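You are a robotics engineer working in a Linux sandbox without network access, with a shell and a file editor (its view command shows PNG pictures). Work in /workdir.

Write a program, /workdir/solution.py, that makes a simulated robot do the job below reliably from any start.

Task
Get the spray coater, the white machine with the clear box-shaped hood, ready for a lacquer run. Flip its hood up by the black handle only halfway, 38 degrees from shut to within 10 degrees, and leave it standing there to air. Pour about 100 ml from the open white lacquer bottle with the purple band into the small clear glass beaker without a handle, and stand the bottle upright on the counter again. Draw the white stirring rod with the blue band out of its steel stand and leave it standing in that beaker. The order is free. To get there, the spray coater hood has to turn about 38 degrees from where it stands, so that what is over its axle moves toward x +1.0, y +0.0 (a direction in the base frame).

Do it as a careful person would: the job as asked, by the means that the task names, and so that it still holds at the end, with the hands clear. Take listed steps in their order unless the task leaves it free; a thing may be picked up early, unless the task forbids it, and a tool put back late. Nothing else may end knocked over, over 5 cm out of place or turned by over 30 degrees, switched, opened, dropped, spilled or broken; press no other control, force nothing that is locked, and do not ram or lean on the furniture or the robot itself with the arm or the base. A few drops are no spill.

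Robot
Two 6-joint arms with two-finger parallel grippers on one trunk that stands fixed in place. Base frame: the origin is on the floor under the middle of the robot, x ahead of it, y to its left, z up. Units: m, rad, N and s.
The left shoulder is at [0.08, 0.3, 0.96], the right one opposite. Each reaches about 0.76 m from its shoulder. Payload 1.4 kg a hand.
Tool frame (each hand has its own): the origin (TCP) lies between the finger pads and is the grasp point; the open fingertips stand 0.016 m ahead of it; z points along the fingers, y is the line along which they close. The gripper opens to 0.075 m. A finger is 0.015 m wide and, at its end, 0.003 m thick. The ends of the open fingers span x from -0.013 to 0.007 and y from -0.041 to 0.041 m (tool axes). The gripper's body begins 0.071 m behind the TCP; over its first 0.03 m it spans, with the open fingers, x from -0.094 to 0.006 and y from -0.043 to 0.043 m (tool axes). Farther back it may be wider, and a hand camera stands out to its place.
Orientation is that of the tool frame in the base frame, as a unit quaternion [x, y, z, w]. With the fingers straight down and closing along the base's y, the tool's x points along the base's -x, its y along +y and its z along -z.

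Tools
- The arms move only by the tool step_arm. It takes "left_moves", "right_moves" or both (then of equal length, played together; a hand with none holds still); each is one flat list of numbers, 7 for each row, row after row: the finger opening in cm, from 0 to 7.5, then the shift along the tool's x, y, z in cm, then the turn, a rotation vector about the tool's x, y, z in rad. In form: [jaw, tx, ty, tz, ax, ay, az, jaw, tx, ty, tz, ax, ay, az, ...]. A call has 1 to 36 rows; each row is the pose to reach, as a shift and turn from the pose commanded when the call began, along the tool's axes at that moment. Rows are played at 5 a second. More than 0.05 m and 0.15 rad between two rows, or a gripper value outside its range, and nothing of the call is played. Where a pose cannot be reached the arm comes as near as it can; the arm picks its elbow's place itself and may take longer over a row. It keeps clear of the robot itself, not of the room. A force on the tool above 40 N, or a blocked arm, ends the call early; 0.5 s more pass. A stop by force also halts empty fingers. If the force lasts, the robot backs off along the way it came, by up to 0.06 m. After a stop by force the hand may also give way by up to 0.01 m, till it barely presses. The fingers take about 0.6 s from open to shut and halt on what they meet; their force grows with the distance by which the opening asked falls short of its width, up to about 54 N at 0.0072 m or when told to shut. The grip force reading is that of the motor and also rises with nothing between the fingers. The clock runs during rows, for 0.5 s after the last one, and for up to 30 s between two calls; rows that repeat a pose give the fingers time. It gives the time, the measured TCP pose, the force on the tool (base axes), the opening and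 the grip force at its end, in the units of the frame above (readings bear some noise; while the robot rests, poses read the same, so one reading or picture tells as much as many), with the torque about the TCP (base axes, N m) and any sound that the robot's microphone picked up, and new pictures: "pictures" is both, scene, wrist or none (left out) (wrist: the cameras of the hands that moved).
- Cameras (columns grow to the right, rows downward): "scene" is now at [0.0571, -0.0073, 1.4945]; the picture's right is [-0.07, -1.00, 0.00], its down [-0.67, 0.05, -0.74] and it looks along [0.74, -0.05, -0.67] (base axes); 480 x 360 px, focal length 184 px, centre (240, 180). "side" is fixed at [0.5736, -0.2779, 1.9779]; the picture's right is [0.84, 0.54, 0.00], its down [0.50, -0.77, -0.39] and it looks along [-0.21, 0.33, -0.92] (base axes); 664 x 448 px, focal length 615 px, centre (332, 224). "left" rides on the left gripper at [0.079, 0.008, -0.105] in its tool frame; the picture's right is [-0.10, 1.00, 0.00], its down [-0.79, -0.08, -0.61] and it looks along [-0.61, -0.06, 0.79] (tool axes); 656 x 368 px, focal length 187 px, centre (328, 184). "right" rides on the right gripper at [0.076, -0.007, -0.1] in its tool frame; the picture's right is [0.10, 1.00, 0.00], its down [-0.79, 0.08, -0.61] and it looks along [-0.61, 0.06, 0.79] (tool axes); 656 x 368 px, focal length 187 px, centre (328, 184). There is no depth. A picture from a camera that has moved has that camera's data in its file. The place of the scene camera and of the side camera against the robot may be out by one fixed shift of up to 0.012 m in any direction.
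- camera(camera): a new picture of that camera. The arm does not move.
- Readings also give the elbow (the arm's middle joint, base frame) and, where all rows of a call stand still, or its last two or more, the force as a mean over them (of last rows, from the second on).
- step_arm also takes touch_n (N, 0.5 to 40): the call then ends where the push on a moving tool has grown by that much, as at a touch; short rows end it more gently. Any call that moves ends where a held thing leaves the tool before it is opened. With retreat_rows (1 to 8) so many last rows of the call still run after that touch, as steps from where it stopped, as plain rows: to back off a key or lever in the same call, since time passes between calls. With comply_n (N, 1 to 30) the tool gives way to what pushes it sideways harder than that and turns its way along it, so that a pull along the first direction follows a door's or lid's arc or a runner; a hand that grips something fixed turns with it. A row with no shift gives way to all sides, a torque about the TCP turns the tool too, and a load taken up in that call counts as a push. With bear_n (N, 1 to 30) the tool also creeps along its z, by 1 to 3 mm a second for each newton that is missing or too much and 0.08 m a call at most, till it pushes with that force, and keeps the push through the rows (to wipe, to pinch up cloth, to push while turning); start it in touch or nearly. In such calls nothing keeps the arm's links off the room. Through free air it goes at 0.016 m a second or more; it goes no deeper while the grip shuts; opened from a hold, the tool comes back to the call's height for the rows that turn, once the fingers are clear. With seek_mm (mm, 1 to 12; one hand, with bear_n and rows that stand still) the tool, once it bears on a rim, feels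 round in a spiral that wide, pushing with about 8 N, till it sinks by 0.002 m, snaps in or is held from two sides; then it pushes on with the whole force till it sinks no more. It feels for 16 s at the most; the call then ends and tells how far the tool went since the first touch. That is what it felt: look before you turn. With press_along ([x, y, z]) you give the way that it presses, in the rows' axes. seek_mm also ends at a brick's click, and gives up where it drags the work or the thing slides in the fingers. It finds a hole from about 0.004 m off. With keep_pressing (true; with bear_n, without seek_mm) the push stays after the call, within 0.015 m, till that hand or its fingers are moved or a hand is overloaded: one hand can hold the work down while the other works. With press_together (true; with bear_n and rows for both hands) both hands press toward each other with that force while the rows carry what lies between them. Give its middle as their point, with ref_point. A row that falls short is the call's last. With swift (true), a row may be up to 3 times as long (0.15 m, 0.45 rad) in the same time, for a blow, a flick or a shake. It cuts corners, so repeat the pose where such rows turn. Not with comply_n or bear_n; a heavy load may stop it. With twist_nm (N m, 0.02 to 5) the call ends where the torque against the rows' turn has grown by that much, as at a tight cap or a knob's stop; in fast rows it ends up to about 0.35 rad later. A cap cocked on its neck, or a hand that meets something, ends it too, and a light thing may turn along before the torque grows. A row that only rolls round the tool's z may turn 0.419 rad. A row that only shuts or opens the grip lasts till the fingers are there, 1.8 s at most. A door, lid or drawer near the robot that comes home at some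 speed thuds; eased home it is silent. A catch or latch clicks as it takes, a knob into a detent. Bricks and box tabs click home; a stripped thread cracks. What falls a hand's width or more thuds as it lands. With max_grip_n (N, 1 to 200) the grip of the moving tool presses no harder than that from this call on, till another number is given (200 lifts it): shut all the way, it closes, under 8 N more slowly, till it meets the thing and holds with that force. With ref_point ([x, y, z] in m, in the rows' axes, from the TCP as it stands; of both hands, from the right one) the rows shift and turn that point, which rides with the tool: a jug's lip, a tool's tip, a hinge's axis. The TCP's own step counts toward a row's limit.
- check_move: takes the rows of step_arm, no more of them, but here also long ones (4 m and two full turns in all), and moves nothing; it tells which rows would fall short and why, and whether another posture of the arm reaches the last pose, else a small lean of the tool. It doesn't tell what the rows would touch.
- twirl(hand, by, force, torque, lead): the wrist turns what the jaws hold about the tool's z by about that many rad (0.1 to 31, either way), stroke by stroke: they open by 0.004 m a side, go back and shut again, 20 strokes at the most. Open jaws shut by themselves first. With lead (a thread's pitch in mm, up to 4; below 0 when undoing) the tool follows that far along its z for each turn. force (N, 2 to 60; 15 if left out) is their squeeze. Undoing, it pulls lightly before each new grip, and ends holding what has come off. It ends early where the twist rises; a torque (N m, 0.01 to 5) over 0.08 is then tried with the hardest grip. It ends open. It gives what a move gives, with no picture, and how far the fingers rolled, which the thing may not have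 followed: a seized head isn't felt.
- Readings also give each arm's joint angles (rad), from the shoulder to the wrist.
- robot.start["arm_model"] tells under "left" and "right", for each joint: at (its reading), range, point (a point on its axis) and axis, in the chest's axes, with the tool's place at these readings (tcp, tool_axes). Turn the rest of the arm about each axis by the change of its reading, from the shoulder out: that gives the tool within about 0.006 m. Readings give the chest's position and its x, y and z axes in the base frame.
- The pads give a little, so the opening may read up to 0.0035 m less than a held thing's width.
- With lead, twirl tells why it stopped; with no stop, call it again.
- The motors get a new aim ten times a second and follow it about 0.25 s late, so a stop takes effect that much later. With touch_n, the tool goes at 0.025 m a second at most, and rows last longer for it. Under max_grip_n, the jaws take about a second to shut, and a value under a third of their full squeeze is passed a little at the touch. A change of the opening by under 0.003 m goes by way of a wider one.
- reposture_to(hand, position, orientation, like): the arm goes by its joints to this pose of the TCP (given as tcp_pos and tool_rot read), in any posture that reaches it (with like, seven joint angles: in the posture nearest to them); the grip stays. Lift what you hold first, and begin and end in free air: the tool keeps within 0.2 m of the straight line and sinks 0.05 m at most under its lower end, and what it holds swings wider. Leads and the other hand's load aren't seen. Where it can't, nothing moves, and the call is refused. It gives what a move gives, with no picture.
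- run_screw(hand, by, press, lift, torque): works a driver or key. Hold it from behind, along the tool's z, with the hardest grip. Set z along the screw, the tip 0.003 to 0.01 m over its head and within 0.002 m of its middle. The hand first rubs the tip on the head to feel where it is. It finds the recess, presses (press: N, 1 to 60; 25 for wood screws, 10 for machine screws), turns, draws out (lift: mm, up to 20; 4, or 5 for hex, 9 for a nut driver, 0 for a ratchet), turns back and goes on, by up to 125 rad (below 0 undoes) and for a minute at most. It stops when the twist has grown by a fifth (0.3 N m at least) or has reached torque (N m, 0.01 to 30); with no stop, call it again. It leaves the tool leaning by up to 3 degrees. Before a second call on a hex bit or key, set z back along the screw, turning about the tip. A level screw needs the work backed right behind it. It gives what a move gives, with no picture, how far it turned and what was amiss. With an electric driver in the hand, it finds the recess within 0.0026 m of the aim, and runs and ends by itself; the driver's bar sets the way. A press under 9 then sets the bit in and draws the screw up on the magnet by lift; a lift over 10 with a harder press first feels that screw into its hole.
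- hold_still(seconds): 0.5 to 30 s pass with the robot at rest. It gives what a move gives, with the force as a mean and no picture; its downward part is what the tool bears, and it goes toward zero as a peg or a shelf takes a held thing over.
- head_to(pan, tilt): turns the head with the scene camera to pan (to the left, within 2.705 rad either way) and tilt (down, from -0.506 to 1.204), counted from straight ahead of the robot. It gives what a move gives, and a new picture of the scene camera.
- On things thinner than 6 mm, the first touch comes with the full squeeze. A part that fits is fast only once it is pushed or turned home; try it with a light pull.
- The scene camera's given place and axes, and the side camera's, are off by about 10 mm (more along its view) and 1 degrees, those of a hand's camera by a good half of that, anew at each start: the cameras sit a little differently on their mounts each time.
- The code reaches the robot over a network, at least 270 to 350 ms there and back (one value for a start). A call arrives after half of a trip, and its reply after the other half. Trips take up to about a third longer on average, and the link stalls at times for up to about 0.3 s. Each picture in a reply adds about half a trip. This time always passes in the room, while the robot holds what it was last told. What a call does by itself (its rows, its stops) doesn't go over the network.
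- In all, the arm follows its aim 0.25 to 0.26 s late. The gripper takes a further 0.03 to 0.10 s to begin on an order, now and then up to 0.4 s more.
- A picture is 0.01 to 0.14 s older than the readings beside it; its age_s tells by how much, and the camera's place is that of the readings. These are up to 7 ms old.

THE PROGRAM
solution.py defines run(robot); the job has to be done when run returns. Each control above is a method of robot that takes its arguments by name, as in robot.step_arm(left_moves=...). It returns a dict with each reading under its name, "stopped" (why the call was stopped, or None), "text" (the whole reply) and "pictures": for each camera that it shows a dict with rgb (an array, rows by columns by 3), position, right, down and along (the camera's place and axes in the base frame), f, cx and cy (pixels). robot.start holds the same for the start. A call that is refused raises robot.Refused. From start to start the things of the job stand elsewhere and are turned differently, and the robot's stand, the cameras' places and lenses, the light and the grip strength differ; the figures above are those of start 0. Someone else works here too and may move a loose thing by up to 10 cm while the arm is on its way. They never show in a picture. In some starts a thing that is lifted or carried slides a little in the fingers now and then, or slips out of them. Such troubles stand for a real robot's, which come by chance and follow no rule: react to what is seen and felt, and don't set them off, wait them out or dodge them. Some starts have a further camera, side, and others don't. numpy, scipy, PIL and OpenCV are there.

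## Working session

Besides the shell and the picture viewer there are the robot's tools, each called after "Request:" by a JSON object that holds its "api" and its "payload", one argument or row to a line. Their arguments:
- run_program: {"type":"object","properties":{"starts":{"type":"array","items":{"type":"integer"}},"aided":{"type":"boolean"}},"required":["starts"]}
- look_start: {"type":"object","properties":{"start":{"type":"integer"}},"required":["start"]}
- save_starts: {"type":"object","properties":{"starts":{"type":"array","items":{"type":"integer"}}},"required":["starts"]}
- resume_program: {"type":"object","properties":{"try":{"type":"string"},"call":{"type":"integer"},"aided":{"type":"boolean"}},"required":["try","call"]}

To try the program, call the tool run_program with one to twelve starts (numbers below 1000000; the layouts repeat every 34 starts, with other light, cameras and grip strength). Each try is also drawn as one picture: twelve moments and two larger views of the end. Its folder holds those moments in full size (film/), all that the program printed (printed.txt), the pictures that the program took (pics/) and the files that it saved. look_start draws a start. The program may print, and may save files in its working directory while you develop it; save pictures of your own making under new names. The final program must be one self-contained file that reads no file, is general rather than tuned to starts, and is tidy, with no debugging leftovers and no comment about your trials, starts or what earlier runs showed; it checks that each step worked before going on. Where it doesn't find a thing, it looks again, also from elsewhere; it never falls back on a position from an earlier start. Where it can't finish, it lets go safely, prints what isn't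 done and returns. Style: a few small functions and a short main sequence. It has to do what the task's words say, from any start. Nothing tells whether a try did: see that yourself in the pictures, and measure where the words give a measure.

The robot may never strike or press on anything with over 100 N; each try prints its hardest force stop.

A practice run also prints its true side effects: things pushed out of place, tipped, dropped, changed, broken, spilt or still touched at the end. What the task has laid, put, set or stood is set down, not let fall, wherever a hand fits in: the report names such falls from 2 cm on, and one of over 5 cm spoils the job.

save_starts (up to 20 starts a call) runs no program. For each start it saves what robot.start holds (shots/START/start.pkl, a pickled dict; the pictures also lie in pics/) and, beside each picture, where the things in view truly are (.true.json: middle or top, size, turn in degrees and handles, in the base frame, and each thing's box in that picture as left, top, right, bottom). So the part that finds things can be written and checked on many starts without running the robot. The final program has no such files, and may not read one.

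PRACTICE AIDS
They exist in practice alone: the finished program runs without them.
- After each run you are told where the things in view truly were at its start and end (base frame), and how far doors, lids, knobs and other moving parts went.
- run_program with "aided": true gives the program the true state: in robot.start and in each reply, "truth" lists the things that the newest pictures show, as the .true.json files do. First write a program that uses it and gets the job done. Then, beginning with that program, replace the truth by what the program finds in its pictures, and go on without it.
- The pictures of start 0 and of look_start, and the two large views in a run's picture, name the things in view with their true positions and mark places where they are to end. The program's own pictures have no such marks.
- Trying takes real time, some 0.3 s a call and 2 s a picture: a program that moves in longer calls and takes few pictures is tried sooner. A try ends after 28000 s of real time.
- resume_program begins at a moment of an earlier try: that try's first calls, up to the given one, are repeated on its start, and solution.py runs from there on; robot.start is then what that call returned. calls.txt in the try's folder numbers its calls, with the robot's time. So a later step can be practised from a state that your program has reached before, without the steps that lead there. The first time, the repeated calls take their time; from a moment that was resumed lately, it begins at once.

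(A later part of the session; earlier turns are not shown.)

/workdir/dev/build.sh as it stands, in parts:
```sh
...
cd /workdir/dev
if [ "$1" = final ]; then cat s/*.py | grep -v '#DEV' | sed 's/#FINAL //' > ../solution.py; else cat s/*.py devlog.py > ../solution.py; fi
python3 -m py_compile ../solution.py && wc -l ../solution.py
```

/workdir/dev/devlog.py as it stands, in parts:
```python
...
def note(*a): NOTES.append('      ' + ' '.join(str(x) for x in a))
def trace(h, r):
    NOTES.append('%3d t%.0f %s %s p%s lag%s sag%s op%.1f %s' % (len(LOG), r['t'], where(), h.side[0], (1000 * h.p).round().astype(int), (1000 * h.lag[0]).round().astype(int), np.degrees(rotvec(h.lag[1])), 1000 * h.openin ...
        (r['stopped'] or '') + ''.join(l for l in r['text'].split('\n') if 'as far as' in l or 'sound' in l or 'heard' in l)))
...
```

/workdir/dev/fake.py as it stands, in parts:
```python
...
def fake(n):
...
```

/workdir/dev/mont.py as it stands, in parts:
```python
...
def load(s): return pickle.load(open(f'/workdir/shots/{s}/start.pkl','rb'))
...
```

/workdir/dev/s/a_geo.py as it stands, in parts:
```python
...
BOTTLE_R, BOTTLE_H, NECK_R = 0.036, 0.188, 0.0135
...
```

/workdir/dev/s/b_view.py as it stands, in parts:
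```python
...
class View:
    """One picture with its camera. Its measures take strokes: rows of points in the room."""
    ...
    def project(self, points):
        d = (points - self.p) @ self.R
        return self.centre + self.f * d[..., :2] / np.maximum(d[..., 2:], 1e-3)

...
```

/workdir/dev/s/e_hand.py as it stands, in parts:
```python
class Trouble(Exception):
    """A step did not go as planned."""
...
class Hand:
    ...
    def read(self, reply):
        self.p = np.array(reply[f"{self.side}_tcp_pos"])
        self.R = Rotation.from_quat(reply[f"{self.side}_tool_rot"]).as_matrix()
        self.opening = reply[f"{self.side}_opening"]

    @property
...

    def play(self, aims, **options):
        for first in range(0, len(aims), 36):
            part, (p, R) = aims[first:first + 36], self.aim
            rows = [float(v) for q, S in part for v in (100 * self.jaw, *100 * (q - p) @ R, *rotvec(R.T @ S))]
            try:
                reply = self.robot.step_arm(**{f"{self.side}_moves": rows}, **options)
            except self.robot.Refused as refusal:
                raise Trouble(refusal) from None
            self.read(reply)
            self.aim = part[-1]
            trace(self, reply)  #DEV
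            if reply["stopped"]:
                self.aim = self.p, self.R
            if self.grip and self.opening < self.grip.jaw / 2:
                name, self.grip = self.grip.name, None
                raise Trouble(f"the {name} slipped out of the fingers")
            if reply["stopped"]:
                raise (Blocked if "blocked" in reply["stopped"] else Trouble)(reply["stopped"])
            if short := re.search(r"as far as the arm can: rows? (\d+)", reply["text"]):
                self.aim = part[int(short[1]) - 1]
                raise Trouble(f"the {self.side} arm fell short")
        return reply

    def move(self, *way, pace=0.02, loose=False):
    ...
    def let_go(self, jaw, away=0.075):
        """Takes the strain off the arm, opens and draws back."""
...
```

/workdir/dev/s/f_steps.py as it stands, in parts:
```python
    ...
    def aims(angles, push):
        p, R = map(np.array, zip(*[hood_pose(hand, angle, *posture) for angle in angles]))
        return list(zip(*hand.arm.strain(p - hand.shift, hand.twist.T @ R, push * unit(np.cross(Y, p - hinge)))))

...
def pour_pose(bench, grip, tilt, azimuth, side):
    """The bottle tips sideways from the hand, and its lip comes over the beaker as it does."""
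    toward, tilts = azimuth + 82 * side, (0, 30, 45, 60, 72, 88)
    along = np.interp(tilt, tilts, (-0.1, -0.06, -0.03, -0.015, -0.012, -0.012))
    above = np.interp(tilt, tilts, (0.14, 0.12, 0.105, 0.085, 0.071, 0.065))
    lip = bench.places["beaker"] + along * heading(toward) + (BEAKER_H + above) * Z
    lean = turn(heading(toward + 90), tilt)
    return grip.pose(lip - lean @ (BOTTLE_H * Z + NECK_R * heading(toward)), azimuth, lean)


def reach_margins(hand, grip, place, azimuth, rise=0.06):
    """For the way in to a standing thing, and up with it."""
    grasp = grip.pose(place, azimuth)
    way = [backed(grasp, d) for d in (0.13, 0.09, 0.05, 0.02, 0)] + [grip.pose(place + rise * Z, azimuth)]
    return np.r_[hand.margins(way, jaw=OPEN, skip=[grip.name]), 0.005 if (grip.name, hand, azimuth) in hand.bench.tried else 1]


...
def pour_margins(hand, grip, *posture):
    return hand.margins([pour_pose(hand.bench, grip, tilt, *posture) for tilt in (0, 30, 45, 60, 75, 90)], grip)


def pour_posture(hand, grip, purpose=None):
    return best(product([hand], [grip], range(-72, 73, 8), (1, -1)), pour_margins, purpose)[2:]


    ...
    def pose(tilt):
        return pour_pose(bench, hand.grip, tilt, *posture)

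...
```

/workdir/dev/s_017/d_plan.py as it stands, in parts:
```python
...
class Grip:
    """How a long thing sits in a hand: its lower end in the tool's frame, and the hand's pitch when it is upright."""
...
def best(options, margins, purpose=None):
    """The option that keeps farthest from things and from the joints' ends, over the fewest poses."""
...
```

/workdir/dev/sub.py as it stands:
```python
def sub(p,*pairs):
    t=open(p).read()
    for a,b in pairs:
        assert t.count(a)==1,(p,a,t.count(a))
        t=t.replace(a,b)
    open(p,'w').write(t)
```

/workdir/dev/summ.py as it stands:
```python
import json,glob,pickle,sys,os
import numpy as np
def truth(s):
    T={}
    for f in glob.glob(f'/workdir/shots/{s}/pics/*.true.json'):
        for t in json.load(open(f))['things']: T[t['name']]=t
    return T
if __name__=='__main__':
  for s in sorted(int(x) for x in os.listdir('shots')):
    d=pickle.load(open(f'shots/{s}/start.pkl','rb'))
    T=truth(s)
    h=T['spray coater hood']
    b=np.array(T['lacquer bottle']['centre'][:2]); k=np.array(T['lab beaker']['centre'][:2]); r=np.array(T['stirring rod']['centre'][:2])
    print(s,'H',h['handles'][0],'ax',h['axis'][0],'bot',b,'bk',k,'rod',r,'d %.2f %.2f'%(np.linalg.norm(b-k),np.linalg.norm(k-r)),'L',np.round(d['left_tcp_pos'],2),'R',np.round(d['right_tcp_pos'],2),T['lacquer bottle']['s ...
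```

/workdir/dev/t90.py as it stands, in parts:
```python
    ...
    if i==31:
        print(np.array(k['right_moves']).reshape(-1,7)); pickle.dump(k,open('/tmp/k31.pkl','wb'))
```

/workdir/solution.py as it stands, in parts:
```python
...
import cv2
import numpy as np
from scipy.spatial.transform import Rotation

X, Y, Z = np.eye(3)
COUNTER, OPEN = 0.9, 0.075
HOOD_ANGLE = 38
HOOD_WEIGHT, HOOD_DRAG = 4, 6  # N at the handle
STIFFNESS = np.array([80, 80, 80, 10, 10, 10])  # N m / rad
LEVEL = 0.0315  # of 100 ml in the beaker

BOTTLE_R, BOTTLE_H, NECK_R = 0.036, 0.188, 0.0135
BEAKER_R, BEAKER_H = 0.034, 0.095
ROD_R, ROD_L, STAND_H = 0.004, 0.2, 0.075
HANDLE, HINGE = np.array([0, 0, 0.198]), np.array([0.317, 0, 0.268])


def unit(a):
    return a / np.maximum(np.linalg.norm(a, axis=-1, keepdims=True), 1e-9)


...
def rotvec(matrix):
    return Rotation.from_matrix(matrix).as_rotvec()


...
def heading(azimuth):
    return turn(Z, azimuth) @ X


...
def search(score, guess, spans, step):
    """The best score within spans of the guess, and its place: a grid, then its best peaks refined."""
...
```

View /tmp/a.png

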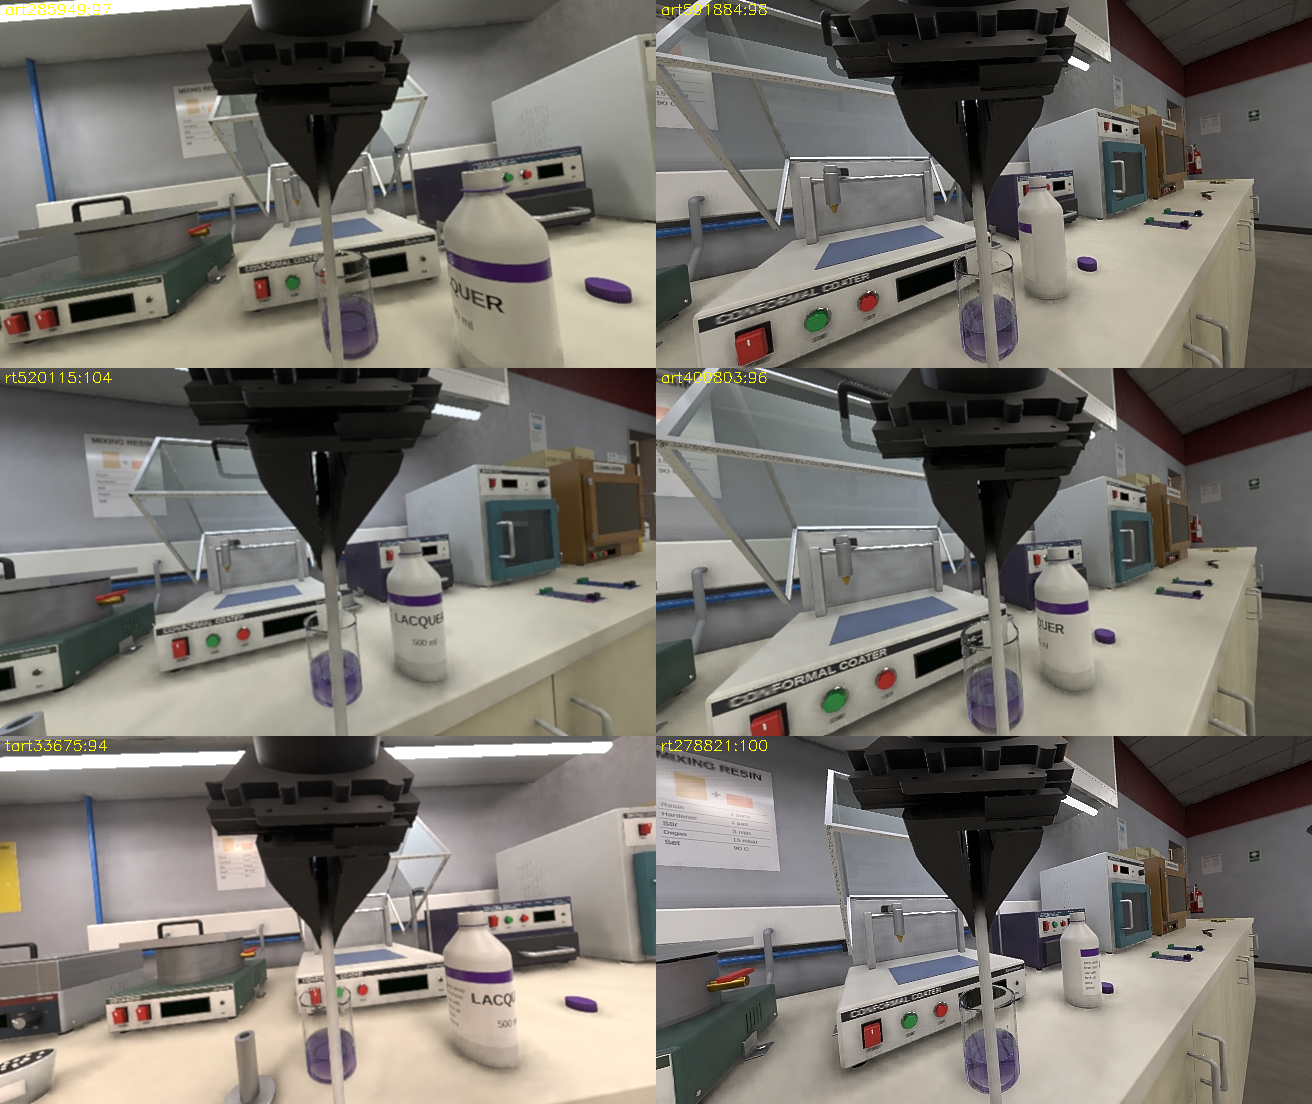

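```bash
cd /workdir/runs; python3 - <<'E'
import glob,re,numpy as np
n=0
for f in sorted(glob.glob('0[12]*/notes.txt')):
    S={}
    for l in open(f):
        m=re.match(r'\s+spot (bottle|beaker|rod) ([\d.]+) \[(.*)\]',l)
        if m and float(m[2])>0.42: S.setdefault(m[1],[]).append(np.array(m[3].split(),float)[:2])
    if S: n+=1
    for k,v in S.items():
        d=np.linalg.norm(np.array(v)-v[0],axis=1)
        if d.max()>15: print(f,k,d.round(),v[0],v[int(d.argmax())])
print(n)
E
```

```text
016_start1/notes.txt beaker [  0.   0.   0.   0. 146.   9.   9.   9.   9.  10.   9.  10.  10.] [453.1 -19.8] [567.8  70.5]
020_start344/notes.txt bottle [ 0.  0.  0. 30. 30. 30. 30. 30.] [ 540.6 -138. ] [ 510.3 -139.8]
021_start520115/notes.txt bottle [ 0.  0.  0.  1. 17. 17. 17.] [ 475.2 -120.5] [ 484.2 -106. ]
40
```

```bash
cd /workdir/dev; cat fake.py; cat lib.py | head -40; ls ../shots | head -50 | tr '\n' ' '; cat sub.py
```

```text
import sys,time,pickle
exec(open('/workdir/solution.py').read())
from mont import load
from summ import truth
class FR:
    def __init__(s,st): s.start=st
def fake(n):
    st=load(n); T=truth(n)
    b=Bench.__new__(Bench); b.robot=FR(st); b.hood=0; b.tried=set(); b.hands=[]
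    for side in('left','right'):
        h=Hand.__new__(Hand); h.bench=b; h.robot=b.robot; h.side=side; h.sign=1 if side=='left' else -1; h.arm=Arm(st,side); h.shift=np.zeros(3); h.twist=np.eye(3); h.jaw=OPEN; h.grip=None; h.read(st); h.aim=h.p,h.R; b.hands.append(h)
    f=lambda k: np.r_[T[k]['centre'][:2],.9]
    b.places=dict(coater=np.r_[T['spray coater hood']['handles'][0][:2],.9],bottle=f('lacquer bottle'),beaker=f('lab beaker'),rod=f('stirring rod'),stand=f('stirring rod'))
    return b
exec(open('/workdir/solution.py').read())
from mont import *
import glob
def mk(o):
    v=View.__new__(View); v.rgb,v.p,v.R,v.f,v.centre,v.channels=o['rgb'],o['p'],o['R'],o['f'],o['centre'],{}; return v
def dots(im,v,st,S,col):
    for q in v.project(st)[0]: cv2.circle(im,tuple(((q+.5)*S).round().astype(int).tolist()),1,col,-1)
def crop2(o,S=2):
    v=mk(o); im=up(v.rgb,S); P=o['place'][None]; lv=lacquer_level(v,o['place'])
    for st,col in [(around(v,P,lv,0.0325,(1,3),16),(0,255,0)),(around(v,P,0.001,0.0335,(-1,1),16),(255,0,0))]+[(s,(255,255,0)) for s in outline(v,P,(.005,.065),.0343,8)]: dots(im,v,st,S,col)
    c=((v.project(o['place']+0.015*Z))*S).astype(int); im=cv2.copyMakeBorder(im,300,300,300,300,0)
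    im=np.ascontiguousarray(im[c[1]+300-140:c[1]+300+140,c[0]+300-160:c[0]+300+160][::-1,::-1])
    cv2.putText(im,'%d: %.1f %s'%(o['i'],1000*lv,(1000*o['place']).round()),(4,14),0,0.5,(255,255,0),1); return im
0 1 10 1038 11 12 13 14 15 16 17 18 19 2 20 21 22 23 24 25 26 27 28 29 3 30 31 32 33 34 35 36 37 4 5 50039 6 7 8 9 def sub(p,*pairs):
    t=open(p).read()
    for a,b in pairs:
        assert t.count(a)==1,(p,a,t.count(a))
        t=t.replace(a,b)
    open(p,'w').write(t)
```

```bash
cd /workdir/dev; cat > t91.py <<'E'
exec(open('fake.py').read())
def up(pose,h): return pose[0]+h*Z,pose[1]
for n in range(34):
    b=fake(n); b.hood=38
    def reaching(hand,grip,az): return reach_margins(hand,grip,b.places['bottle'],az)
    grips = Grip("bottle", 0.08, 20, 2 * BOTTLE_R), Grip("bottle", 0.105, 9, 2 * BOTTLE_R)
    def margins(hand, grip, azimuth):
        liking = 0.1 if grip is grips[0] else 0.008
        return np.r_[reaching(hand, grip, azimuth), pour_margins(hand, grip, *pour_posture(hand, grip)), liking]
    plans = [best(product([hand], [grip], range(-70, 71, 10)), reaching) for hand in b.hands for grip in grips]
    hand,grip,az=best(plans,margins)
    po=pour_posture(hand,grip)
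    lo=pour_margins(hand,grip,*po).min()
    hi=hand.margins([up(pour_pose(b,grip,t,*po),.06) for t in (0,30,45,58)],grip)
    print(n,hand.side,grip.pitch,po,round(1000*lo),(1000*hi).round(),flush=True)
E
time python3 t91.py
```

```text
0 right 20 (72, -1) 21 [43. 80. 73. 71.]
1 right 20 (64, -1) 21 [43. 83. 78. 78.]
2 right 20 (64, -1) 21 [43. 83. 78. 78.]
3 right 20 (48, -1) 21 [43. 79. 61. 61.]
4 right 20 (-8, 1) 21 [32. 29. 32. 39.]
5 left 20 (-8, 1) 21 [34. 31. 33. 41.]
6 right 20 (64, -1) 21 [43. 83. 72. 64.]
7 left 9 (-8, 1) 19 [32. 29. 32. 40.]
8 left 20 (-8, 1) 21 [35. 32. 34. 43.]
9 right 20 (64, -1) 21 [43. 79. 67. 64.]
10 right 20 (48, -1) 21 [43. 60. 44. 47.]
11 right 20 (72, -1) 21 [43. 82. 73. 60.]
12 right 20 (72, -1) 21 [43. 83. 75. 60.]
13 right 20 (64, -1) 21 [43. 83. 78. 78.]
14 left 20 (-8, 1) 13 [27. 26. 29. 35.]
15 right 20 (72, -1) 21 [43. 55. 43. 41.]
16 left 20 (0, 1) 10 [18. 22. 28. 32.]
17 right 20 (64, -1) 21 [43. 83. 78. 78.]
18 right 20 (64, -1) 21 [43. 83. 75. 59.]
19 right 20 (64, -1) 21 [43. 83. 78. 78.]
20 right 20 (64, -1) 21 [43. 83. 78. 78.]
21 right 20 (64, -1) 21 [43. 83. 78. 78.]
22 right 20 (64, -1) 21 [43. 83. 78. 78.]
23 right 20 (72, -1) 21 [43. 68. 65. 64.]
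24 right 20 (72, -1) 21 [43. 83. 78. 72.]
25 right 20 (72, -1) 21 [43. 83. 78. 78.]
26 right 20 (-8, 1) 21 [43. 51. 29. 19.]
27 right 20 (72, -1) 21 [43. 73. 49. 41.]
28 right 20 (0, 1) 21 [43. 49. 51. 53.]
29 right 20 (72, -1) 21 [43. 46. 40. 39.]
30 right 20 (64, -1) 21 [43. 61. 50. 48.]
31 right 20 (64, -1) 21 [43. 83. 78. 78.]
32 left 20 (0, 1) 16 [34. 35. 39. 31.]
33 right 20 (72, -1) 21 [43. 83. 66. 58.]
real	1m24.909s
user	1m24.001s
sys	0m0.175s
```

```bash
cd /workdir/dev; cat > t92.py <<'E'
exec(open('fake.py').read())
np.set_printoptions(precision=0,suppress=True,linewidth=200)
b=fake(0); st=b.robot.start; hand=b.hands[1]
view=View(st['pictures']['right']); cp,cR=hand.R.T@(view.p-hand.p),hand.R.T@view.R
grip=Grip("bottle", 0.08, 20, 2 * BOTTLE_R)
for t,h in ((58,0),(45,.06),(54,.052),(58,.045),(62,.04)):
    p,R=pour_pose(b,grip,t,64,-1); p=p+h*Z
    view.p,view.R=p+R@cp,R@cR
    B=b.places['beaker']; foot=p+R@grip.foot
    print(t,h,'cam z',round(view.p[2]-.9,3),'low',round(foot[2]-.9-.036*np.sin(np.radians(t)),3),view.project(B),view.project(B+.095*Z),'|',[view.project(B+.08*d) for d in (X,-X,Y,-Y)])
E
python3 t92.py
```

```text
58 0 cam z 0.126 low 0.064 [100. 186.] [203. 255.] | [array([112., 234.]), array([76., 96.]), array([190., 150.]), array([-134.,  281.])]
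45 0.06 cam z 0.174 low 0.111 [12. 66.] [126. 174.] | [array([ 32., 138.]), array([-30., -83.]), array([147.,  70.]), array([-420.,   51.])]
54 0.052 cam z 0.174 low 0.111 [ 32. 126.] [144. 208.] | [array([ 57., 187.]), array([-18.,   3.]), array([150., 108.]), array([-299.,  176.])]
58 0.045 cam z 0.171 low 0.109 [ 46. 151.] [156. 224.] | [array([ 72., 208.]), array([-4., 39.]), array([155., 124.]), array([-246.,  221.])]
62 0.04 cam z 0.17 low 0.11 [ 57. 173.] [166. 237.] | [array([ 84., 226.]), array([ 5., 70.]), array([159., 139.]), array([-205.,  258.])]
```

```bash
cd /workdir/dev; python3 - <<'E'
import pickle, numpy as np
from scipy.spatial.transform import Rotation as Ro
k=pickle.load(open('/tmp/k31.pkl','rb'))
rows=np.array(k['right_moves']).reshape(-1,7).round(5).tolist()
Q=(Ro.from_rotvec(np.radians([10.1,-11.3,1.1]))*Ro.from_quat([-0.438, 0.695, 0.278, 0.499])).as_quat().tolist()
open('../solution.py','w').write('''
import numpy as np
from scipy.spatial.transform import Rotation as Ro
ROWS=np.array(%r)
Q=%r
def run(robot):
    r=robot.step_arm(right_moves=[float(v) for v in ROWS[:19].ravel()])
    R=Ro.from_quat(Q); z=1.186
    def show(t):
        p=np.array(r['right_tcp_pos']); print(t,'lag',(1000*(np.array([.414,.086,z])-p)).round(),np.degrees((R*Ro.from_quat(r['right_tool_rot']).inv()).as_rotvec()).round(1),'F',r['right_force'],r['right_opening'],(r['stopped'] or '')[:50])
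    def sync():
        return robot.reposture_to(hand='right',position=[.414,.086,z],orientation=Q,like=r['right_joint angles'])
    r=sync(); show('sync')
    for dz,n,rest in ((-.038,2,0),(.038,2,0),(-.076,4,0),(.076,4,0),(-.076,8,0),(.076,4,0),(-.076,4,3),(.076,4,0),(-.019,1,0),(-.019,1,0),(.038,2,0),(-.038,4,0),(.038,2,0),(-.038,8,0)):
        rows=[]
        for k in list(range(1,n+1))+[n]*rest: rows+=[0.,*[float(v) for v in 100*R.inv().apply([0,0,dz*k/n])],0.,0.,0.]
        r=robot.step_arm(right_moves=rows); z+=dz; show((dz,n,rest))
        if r['stopped']: r=sync(); show('   sync')
'''%(rows,Q))
E
```

```text
(no output)
```

Request:
{"api": "resume_program", "payload": {
  "try": "021_start520115",
  "call": 30
}}

```text
start 520115: the program ran to its end; ended at 122 s after 20 calls; force stops 0; side effects: lacquer spare is still touched; picture: runs/023_start520115/film.png
truly, at the start (base frame, m): spray coater hood middle [0.777, 0.12, 1.112], turned to -0.0 degrees (shut 0.0, open 75.0); lacquer bottle middle [0.49, -0.115, 0.994], turned -135.0 degrees; lab beaker middle [0.512, 0.027, 0.947], turned -16.0 degrees; wash counter top [0.55, -0.05, 0.9], turned -90.0 degrees; stirring rod middle [0.495, 0.299, 1.008], turned -180.0 degrees; stirring rod stand middle [0.495, 0.299, 0.937], turned -180.0 degrees; lid middle [0.57, -0.21, 0.908], turned -180.0 degrees; spray coater power switch middle [0.653, 0.252, 0.946], turned to -7.0 degrees (shut -7.0, open 7.0); spray coater stop button middle [0.654, 0.154, 0.946], slid to -0.0 (shut 0.0, open 0.003); circuit board middle [0.55, -0.65, 0.908], turned -180.0 degrees; potting mould middle [0.55, 0.607, 0.925], turned -90.0 degrees; ultraviolet curing box start button middle [0.764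, -0.308, 1.048], slid to -0.0 (shut 0.0, open 0.003); ultraviolet curing box power switch middle [0.763, -0.261, 1.048], turned to -7.0 degrees (shut -7.0, open 7.0); ultraviolet curing box stop button middle [0.764, -0.356, 1.048], slid to -0.0 (shut 0.0, open 0.003); ultraviolet curing box drawer middle [0.799, -0.37, 0.951], slid to 0.0 (shut 0.0, open 0.16); wash cupboard second door middle [0.46, 0.415, 0.493], turned to 0.0 degrees (shut 0.0, open 95.0)
truly, at the end (base frame, m): spray coater hood middle [0.778, 0.12, 1.228], turned to 36.8 degrees (shut 0.0, open 75.0); lacquer bottle middle [0.424, 0.073, 1.078], turned -87.0 degrees; lab beaker middle [0.512, 0.027, 0.947], turned -16.0 degrees; wash counter top [0.55, -0.05, 0.9], turned -90.0 degrees; stirring rod middle [0.495, 0.299, 1.008], turned -180.0 degrees; spray coater stop button middle [0.654, 0.154, 0.946], slid to -0.0 (shut 0.0, open 0.003); stirring rod stand middle [0.495, 0.299, 0.937], turned -180.0 degrees; spray coater start button middle [0.654, 0.204, 0.946], slid to -0.0 (shut 0.0, open 0.003); spray coater power switch middle [0.653, 0.252, 0.946], turned to -7.0 degrees (shut -7.0, open 7.0); lid middle [0.57, -0.21, 0.908], turned -180.0 degrees; potting mould middle [0.55, 0.607, 0.925], turned -90.0 degrees; spray coater nozzle middle [0.829, 0.19, 1.121], slid to 0.0 (shut 0.0, open 0.14)
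truly, parts that move: spray coater hood turns from 0 (shut) to 75 (open) degrees: -0 at the start, -0 to 36.8 on the way, 36.8 at the end; spray coater power switch turns from -7 (shut) to 7 (open) degrees: -7 at the start, -7 to -7 on the way, -7 at the end; spray coater stop button slides from 0 (shut) to 3 (open) mm: -0 at the start, -0 to -0 on the way, -0 at the end; ultraviolet curing box start button slides from 0 (shut) to 3 (open) mm: -0 at the start, -0 to -0 on the way, -0 at the end; ultraviolet curing box power switch turns from -7 (shut) to 7 (open) degrees: -7 at the start, -7 to -7 on the way, -7 at the end; ultraviolet curing box stop button slides from 0 (shut) to 3 (open) mm: -0 at the start, -0 to -0 on the way, -0 at the end; ultraviolet curing box drawer slides from 0 (shut) to 160 (open) mm: 0 at the start, 0 to 0 on the way, 0 at the end; wash cupboard second door turns from 0 (shut) to 95 (open) degrees: 0 at the start, 0 to 0 on the way, 0 at the end
sync lag [ 3.  4. 45.] [ 5.1 -5.9  0.6] F [-5.4, -4.3, -8.9] 0.0707 
(-0.038, 2, 0) lag [11. 12. 78.] [ 10.3 -11.8   1. ] F [0.8, 0.0, -1.3] 0.0707 stopped in row 2 (right hand): the arm was blocked
   sync lag [ 3.  4. 57.] [ 6.6 -7.2  0.6] F [-0.4, 0.9, -7.2] 0.0707 
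(0.038, 2, 0) lag [ 0.  2. 49.] [ 5.6 -6.1  0.6] F [-2.0, -1.4, -8.7] 0.0707 
(-0.076, 4, 0) lag [13. 13. 76.] [ 10.4 -11.5   0.9] F [0.6, 0.2, -1.7] 0.0707 stopped in row 4 (right hand): the arm was blocked
   sync lag [ 5.  5. 54.] [ 6.5 -7.   0.4] F [4.5, 4.0, -3.4] 0.0707 
(0.076, 4, 0) lag [ 0.  1. 56.] [ 5.9 -6.3  0.4] F [-0.4, -0.4, -7.7] 0.0707 
(-0.076, 8, 0) lag [ 5.  6. 45.] [ 5.8 -6.2  0.5] F [2.1, 1.4, -2.5] 0.0707 
(0.076, 4, 0) lag [-0.  2. 54.] [ 5.8 -6.3  0.5] F [-1.7, -1.8, -8.0] 0.0707 
(-0.076, 4, 3) lag [ 5.  6. 43.] [ 5.4 -5.9  0.6] F [0.7, 1.2, -2.5] 0.0707 
(0.076, 4, 0) lag [ 1.  3. 52.] [ 5.6 -6.1  0.6] F [-3.4, -2.1, -8.4] 0.0707 
(-0.019, 1, 0) lag [ 1.  4. 49.] [ 6.  -6.5  0.6] F [5.0, 5.6, -1.0] 0.0707 
(-0.019, 1, 0) lag [ 9. 11. 84.] [ 10.8 -12.    0.9] F [0.4, 0.8, -2.2] 0.0707 stopped in row 1 (right hand): the arm was blocked
   sync lag [ 3.  4. 61.] [ 7.2 -7.5  0.8] F [-0.1, 0.1, -9.2] 0.0707 
(0.038, 2, 0) lag [-1.  2. 55.] [ 6.3 -6.6  0.8] F [-0.5, -0.4, -8.4] 0.0707 
(-0.038, 4, 0) lag [ 8. 11. 85.] [ 11.  -12.    1.1] F [0.6, -0.3, -1.4] 0.0707 stopped in row 4 (right hand): the arm was blocked
   sync lag [ 1.  4. 58.] [ 7.  -7.4  0.8] F [2.9, 3.5, -4.2] 0.0707 
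(0.038, 2, 0) lag [-1.  3. 56.] [ 6.1 -6.4  0.7] F [-3.8, -3.1, -9.7] 0.0707 
(-0.038, 8, 0) lag [ 1.  3. 53.] [ 6.3 -6.7  0.6] F [4.2, 3.8, -2.0] 0.0707
```

```bash
cd /workdir; python3 - <<'E'
import re
t=open('solution.py').read()
t=re.sub(r'for dz,n,rest in .*:\n','for dz,n,rest in ((-.038,2,3),(.038,2,0),(-.038,4,3),(.038,2,0),(-.019,1,3),(-.019,1,3),(.038,2,0),(-.038,2,1),(.038,2,0),(-.038,2,2),(.038,2,0),(-.038,4,2),(.038,2,0),(-.038,4,1),(.038,2,0),(-.038,2,0),(.038,2,3),(-.038,2,4)):\n',t)
open('solution.py','w').write(t)
E
```

```text
(no output)
```

Request:
{"api": "resume_program", "payload": {
  "try": "021_start520115",
  "call": 30
}}

```text
start 520115: the program ran to its end; ended at 130 s after 25 calls; force stops 0; side effects: lacquer spare is still touched; picture: runs/024_start520115/film.png
truly, at the start (base frame, m): spray coater hood middle [0.777, 0.12, 1.112], turned to -0.0 degrees (shut 0.0, open 75.0); lacquer bottle middle [0.49, -0.115, 0.994], turned -135.0 degrees; lab beaker middle [0.512, 0.027, 0.947], turned -16.0 degrees; wash counter top [0.55, -0.05, 0.9], turned -90.0 degrees; stirring rod middle [0.495, 0.299, 1.008], turned -180.0 degrees; stirring rod stand middle [0.495, 0.299, 0.937], turned -180.0 degrees; lid middle [0.57, -0.21, 0.908], turned -180.0 degrees; spray coater power switch middle [0.653, 0.252, 0.946], turned to -7.0 degrees (shut -7.0, open 7.0); spray coater stop button middle [0.654, 0.154, 0.946], slid to -0.0 (shut 0.0, open 0.003); circuit board middle [0.55, -0.65, 0.908], turned -180.0 degrees; potting mould middle [0.55, 0.607, 0.925], turned -90.0 degrees; ultraviolet curing box start button middle [0.764, -0.308, 1.048], slid to -0.0 (shut 0.0, open 0.003); ultraviolet curing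 box power switch middle [0.763, -0.261, 1.048], turned to -7.0 degrees (shut -7.0, open 7.0); ultraviolet curing box stop button middle [0.764, -0.356, 1.048], slid to -0.0 (shut 0.0, open 0.003); ultraviolet curing box drawer middle [0.799, -0.37, 0.951], slid to 0.0 (shut 0.0, open 0.16); wash cupboard second door middle [0.46, 0.415, 0.493], turned to 0.0 degrees (shut 0.0, open 95.0)
truly, at the end (base frame, m): spray coater hood middle [0.778, 0.12, 1.228], turned to 36.8 degrees (shut 0.0, open 75.0); lacquer bottle middle [0.423, 0.073, 1.08], turned -86.0 degrees; lab beaker middle [0.512, 0.027, 0.947], turned -16.0 degrees; wash counter top [0.55, -0.05, 0.9], turned -90.0 degrees; stirring rod middle [0.495, 0.299, 1.008], turned -180.0 degrees; spray coater stop button middle [0.654, 0.154, 0.946], slid to -0.0 (shut 0.0, open 0.003); stirring rod stand middle [0.495, 0.299, 0.937], turned -180.0 degrees; spray coater start button middle [0.654, 0.204, 0.946], slid to -0.0 (shut 0.0, open 0.003); spray coater power switch middle [0.653, 0.252, 0.946], turned to -7.0 degrees (shut -7.0, open 7.0); lid middle [0.57, -0.21, 0.908], turned -180.0 degrees; potting mould middle [0.55, 0.607, 0.925], turned -90.0 degrees; spray coater nozzle middle [0.829, 0.19, 1.121], slid to 0.0 (shut 0.0, open 0.14)
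truly, parts that move: spray coater hood turns from 0 (shut) to 75 (open) degrees: -0 at the start, -0 to 36.8 on the way, 36.8 at the end; spray coater power switch turns from -7 (shut) to 7 (open) degrees: -7 at the start, -7 to -7 on the way, -7 at the end; spray coater stop button slides from 0 (shut) to 3 (open) mm: -0 at the start, -0 to -0 on the way, -0 at the end; ultraviolet curing box start button slides from 0 (shut) to 3 (open) mm: -0 at the start, -0 to -0 on the way, -0 at the end; ultraviolet curing box power switch turns from -7 (shut) to 7 (open) degrees: -7 at the start, -7 to -7 on the way, -7 at the end; ultraviolet curing box stop button slides from 0 (shut) to 3 (open) mm: -0 at the start, -0 to -0 on the way, -0 at the end; ultraviolet curing box drawer slides from 0 (shut) to 160 (open) mm: 0 at the start, 0 to 0 on the way, 0 at the end; wash cupboard second door turns from 0 (shut) to 95 (open) degrees: 0 at the start, 0 to 0 on the way, 0 at the end
sync lag [ 4.  4. 44.] [ 5.4 -6.1  0.8] F [-5.0, -4.0, -8.6] 0.0707 
(-0.038, 2, 3) lag [12. 12. 77.] [ 10.3 -11.7   1.2] F [-0.5, 0.5, -1.3] 0.0707 stopped in row 5 (right hand): the arm was blocked
   sync lag [ 3.  4. 54.] [ 6.5 -7.   0.8] F [-0.7, -0.1, -6.3] 0.0707 
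(0.038, 2, 0) lag [ 1.  2. 49.] [ 5.8 -6.2  0.7] F [-5.2, -3.5, -8.8] 0.0707 
(-0.038, 4, 3) lag [10. 11. 82.] [ 10.9 -12.1   1.1] F [-0.1, 1.6, -2.1] 0.0707 stopped in row 7 (right hand): the arm was blocked
   sync lag [ 1.  3. 56.] [ 6.5 -7.   0.8] F [5.7, 5.3, -3.6] 0.0707 
(0.038, 2, 0) lag [-1.  2. 57.] [ 5.9 -6.4  0.8] F [-0.9, -1.0, -7.1] 0.0707 
(-0.019, 1, 3) lag [ 1.  2. 52.] [ 6.4 -6.7  0.8] F [4.0, 3.5, -2.0] 0.0707 
(-0.019, 1, 3) lag [10. 11. 87.] [ 11.2 -12.2   1.1] F [0.3, 1.0, -2.7] 0.0707 stopped in row 4 (right hand): the arm was blocked
   sync lag [ 2.  3. 57.] [ 6.6 -7.   0.7] F [4.3, 4.7, -4.1] 0.0707 
(0.038, 2, 0) lag [ 1.  0. 53.] [ 5.9 -6.3  0.6] F [-2.5, -2.4, -8.3] 0.0707 
(-0.038, 2, 1) lag [10. 10. 86.] [ 11.  -12.1   1. ] F [0.7, 0.2, -1.5] 0.0707 stopped in row 3 (right hand): the arm was blocked
   sync lag [ 2.  4. 61.] [ 7.  -7.5  0.6] F [3.4, 2.6, -4.5] 0.0707 
(0.038, 2, 0) lag [-1.  2. 54.] [ 5.8 -6.4  0.7] F [-1.9, -0.7, -7.7] 0.0707 
(-0.038, 2, 2) lag [10. 11. 85.] [ 11.  -12.1   0.8] F [-0.2, 1.4, -2.5] 0.0707 stopped in row 4 (right hand): the arm was blocked
   sync lag [ 2.  4. 61.] [ 6.9 -7.5  0.6] F [0.0, 1.3, -6.1] 0.0707 
(0.038, 2, 0) lag [ 0.  2. 53.] [ 5.8 -6.3  0.5] F [-1.4, 0.2, -7.2] 0.0707 
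(-0.038, 4, 2) lag [ 2.  3. 51.] [ 6.3 -6.9  0.6] F [3.7, 3.8, -3.0] 0.0707 
(0.038, 2, 0) lag [ 0.  2. 54.] [ 5.9 -6.4  0.5] F [-2.1, -1.0, -8.8] 0.0707 
(-0.038, 4, 1) lag [ 2.  4. 52.] [ 6.2 -6.8  0.6] F [3.0, 3.5, -2.5] 0.0707 
(0.038, 2, 0) lag [ 0.  2. 52.] [ 5.7 -6.2  0.4] F [-3.1, -1.4, -7.9] 0.0707 
(-0.038, 2, 0) lag [ 3.  3. 51.] [ 6.2 -6.8  0.5] F [6.1, 4.6, 0.1] 0.0707 
(0.038, 2, 3) lag [ 1.  2. 53.] [ 5.7 -6.4  0.4] F [-0.4, 0.3, -7.2] 0.0707 
(-0.038, 2, 4) lag [ 2.  4. 51.] [ 6.1 -6.7  0.6] F [4.0, 3.9, -3.3] 0.0707
```

```bash
cd /workdir/dev; cp -r s s_021; python3 - <<'E'
from sub import sub
sub('s/e_hand.py',
('''    def play(self, aims, **options):
        for first in range(0, len(aims), 36):
            part, (p, R) = aims[first:first + 36], self.aim
            rows = [float(v) for q, S in part for v in (100 * self.jaw, *100 * (q - p) @ R, *rotvec(R.T @ S))]
            try:
                reply = self.robot.step_arm(**{f"{self.side}_moves": rows}, **options)
            except self.robot.Refused as refusal:
                raise Trouble(refusal) from None
            self.read(reply)
            self.aim = part[-1]
            trace(self, reply)  #DEV
            if reply["stopped"]:
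                self.aim = self.p, self.R
            if self.grip and self.opening < self.grip.jaw / 2:
                name, self.grip = self.grip.name, None
                raise Trouble(f"the {name} slipped out of the fingers")
            if reply["stopped"]:
                raise (Blocked if "blocked" in reply["stopped"] else Trouble)(reply["stopped"])
            if short := re.search(r"as far as the arm can: rows? (\\d+)", reply["text"]):
                self.aim = part[int(short[1]) - 1]
                raise Trouble(f"the {self.side} arm fell short")
        return reply
''','''    def send(self, control, **arguments):
        try:
            reply = control(**arguments)
        except self.robot.Refused as refusal:
            raise Trouble(refusal) from None
        self.read(reply)
        return reply

    def play(self, aims, **options):
        """Sends these aims as rows, and keeps track of the last one that the arm has taken."""
        for first in range(0, len(aims), 36):
            part, (p, R), lag = aims[first:first + 36], self.aim, self.lag
            rows = [float(v) for q, S in part for v in (100 * self.jaw, *100 * (q - p) @ R, *rotvec(R.T @ S))]
            reply = self.send(self.robot.step_arm, **{f"{self.side}_moves": rows}, **options)
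            short = re.search(r"as far as the arm can: rows? (\\d+)", reply["text"])
            self.aim = (self.p, self.R) if reply["stopped"] else part[int(short[1]) - 1 if short else -1]
            trace(self, reply)  #DEV
            if self.grip and self.opening < self.grip.jaw / 2:
                grip, self.grip = self.grip, None
                self.let_go(min(grip.jaw + 0.02, OPEN))
                raise Trouble(f"the {grip.name} slipped out of the fingers")
            if reply["stopped"]:
                self.handle_stop(reply["stopped"], part[-1], *lag)
            elif short:
                raise Trouble(f"the {self.side} arm fell short")
        return reply

    def handle_stop(self, why, goal, lag, sag):
        """A stop puts the aim at the hand, and a loaded arm then sinks: it is given a known aim again.
        The load's sag alone may be taken for a block; then the move goes on."""
        sagged = self.grip and "blocked;" in why and np.linalg.norm(goal[0] - lag - self.p) < 0.06
        if self.grip:
            self.aim = goal if sagged else (self.p + lag, sag @ self.R)
            reply = self.send(self.robot.reposture_to, hand=self.side, position=self.aim[0].tolist(), like=self.joints,
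                              orientation=Rotation.from_matrix(self.aim[1]).as_quat().tolist())
            trace(self, reply)  #DEV
        if not sagged:
            raise (Blocked if "blocked" in why else Trouble)(why)
'''),
('''        self.opening = reply[f"{self.side}_opening"]
''','''        self.opening, self.joints = reply[f"{self.side}_opening"], reply[f"{self.side}_joint angles"]
'''))
sub('s/f_steps.py',
('''"""The bottle tips sideways from the hand, and its lip comes over the beaker as it does."""
    toward, tilts = azimuth + 82 * side, (0, 30, 45, 60, 72, 88)
    along = np.interp(tilt, tilts, (-0.1, -0.06, -0.03, -0.015, -0.012, -0.012))
    above = np.interp(tilt, tilts, (0.14, 0.12, 0.105, 0.085, 0.071, 0.065))''',
'''"""The bottle tips sideways from the hand, clear above the beaker's rim, and its lip comes down over the beaker."""
    toward, tilts = azimuth + 82 * side, (0, 30, 45, 58, 72, 88)
    along = np.interp(tilt, tilts, (-0.1, -0.06, -0.03, -0.017, -0.012, -0.012))
    above = np.interp(tilt, tilts, (0.2, 0.18, 0.15, 0.09, 0.071, 0.065))'''),
('for tilt in (0, 30, 45, 60, 75, 90)], grip)','for tilt in (0, 30, 45, 58, 75, 90)], grip)'))
E
sed -i 's/^            reply = self.send(self.robot.reposture_to/            reply = self.send(self.robot.reposture_to/' s/e_hand.py
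cat > devfake.py <<'E'


# sabotage: wrong beliefs stand for things moved after the survey
_done = set()
def _mislead(bench, key, name):
    if key in _done: return
    _done.add(key)
    rng = np.random.default_rng(int(abs(bench.robot.start["left_tcp_pos"][0] * 1e4 + bench.robot.start["right_tcp_pos"][2] * 1e6)) + len(_done))
    for _ in range(500):
        d = rng.uniform(0.05, 0.1) * heading(rng.uniform(0, 360)); q = bench.places[name] + d; rel = q - bench.places["coater"]
        if -0.17 < rel[0] < -0.03 and abs(rel[1]) < 0.28 and all(np.linalg.norm(q - bench.places[o]) > 0.1 for o in ("bottle", "beaker", "stand") if o != name and not (name == "rod" and o == "stand")):
            note("MISLEAD", key, 1000 * d); print("mislead", key, (1000 * d).round())
            bench.places[name] = q
            if name == "rod": bench.places["stand"] = q
            return
_take, _pour, _dip = take, pour, dip_rod
def take(hand, grip, *a):
    _mislead(hand.bench, "take " + grip.name, grip.name); return _take(hand, grip, *a)
def pour(bench, hand):
    _mislead(bench, "pour", "beaker"); return _pour(bench, hand)
def dip_rod(bench, hand):
    _mislead(bench, "dip", "beaker"); return _dip(bench, hand)
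E
cat > build.sh <<'E'
#!/bin/bash
cd /workdir/dev
if [ "$1" = final ]; then cat s/*.py | grep -v '#DEV' | sed 's/#FINAL //' > ../solution.py; else cat s/*.py devlog.py $1 > ../solution.py; fi
python3 -m py_compile ../solution.py && wc -l ../solution.py
E
./build.sh devfake.py
```

```text
1048 ../solution.py
```

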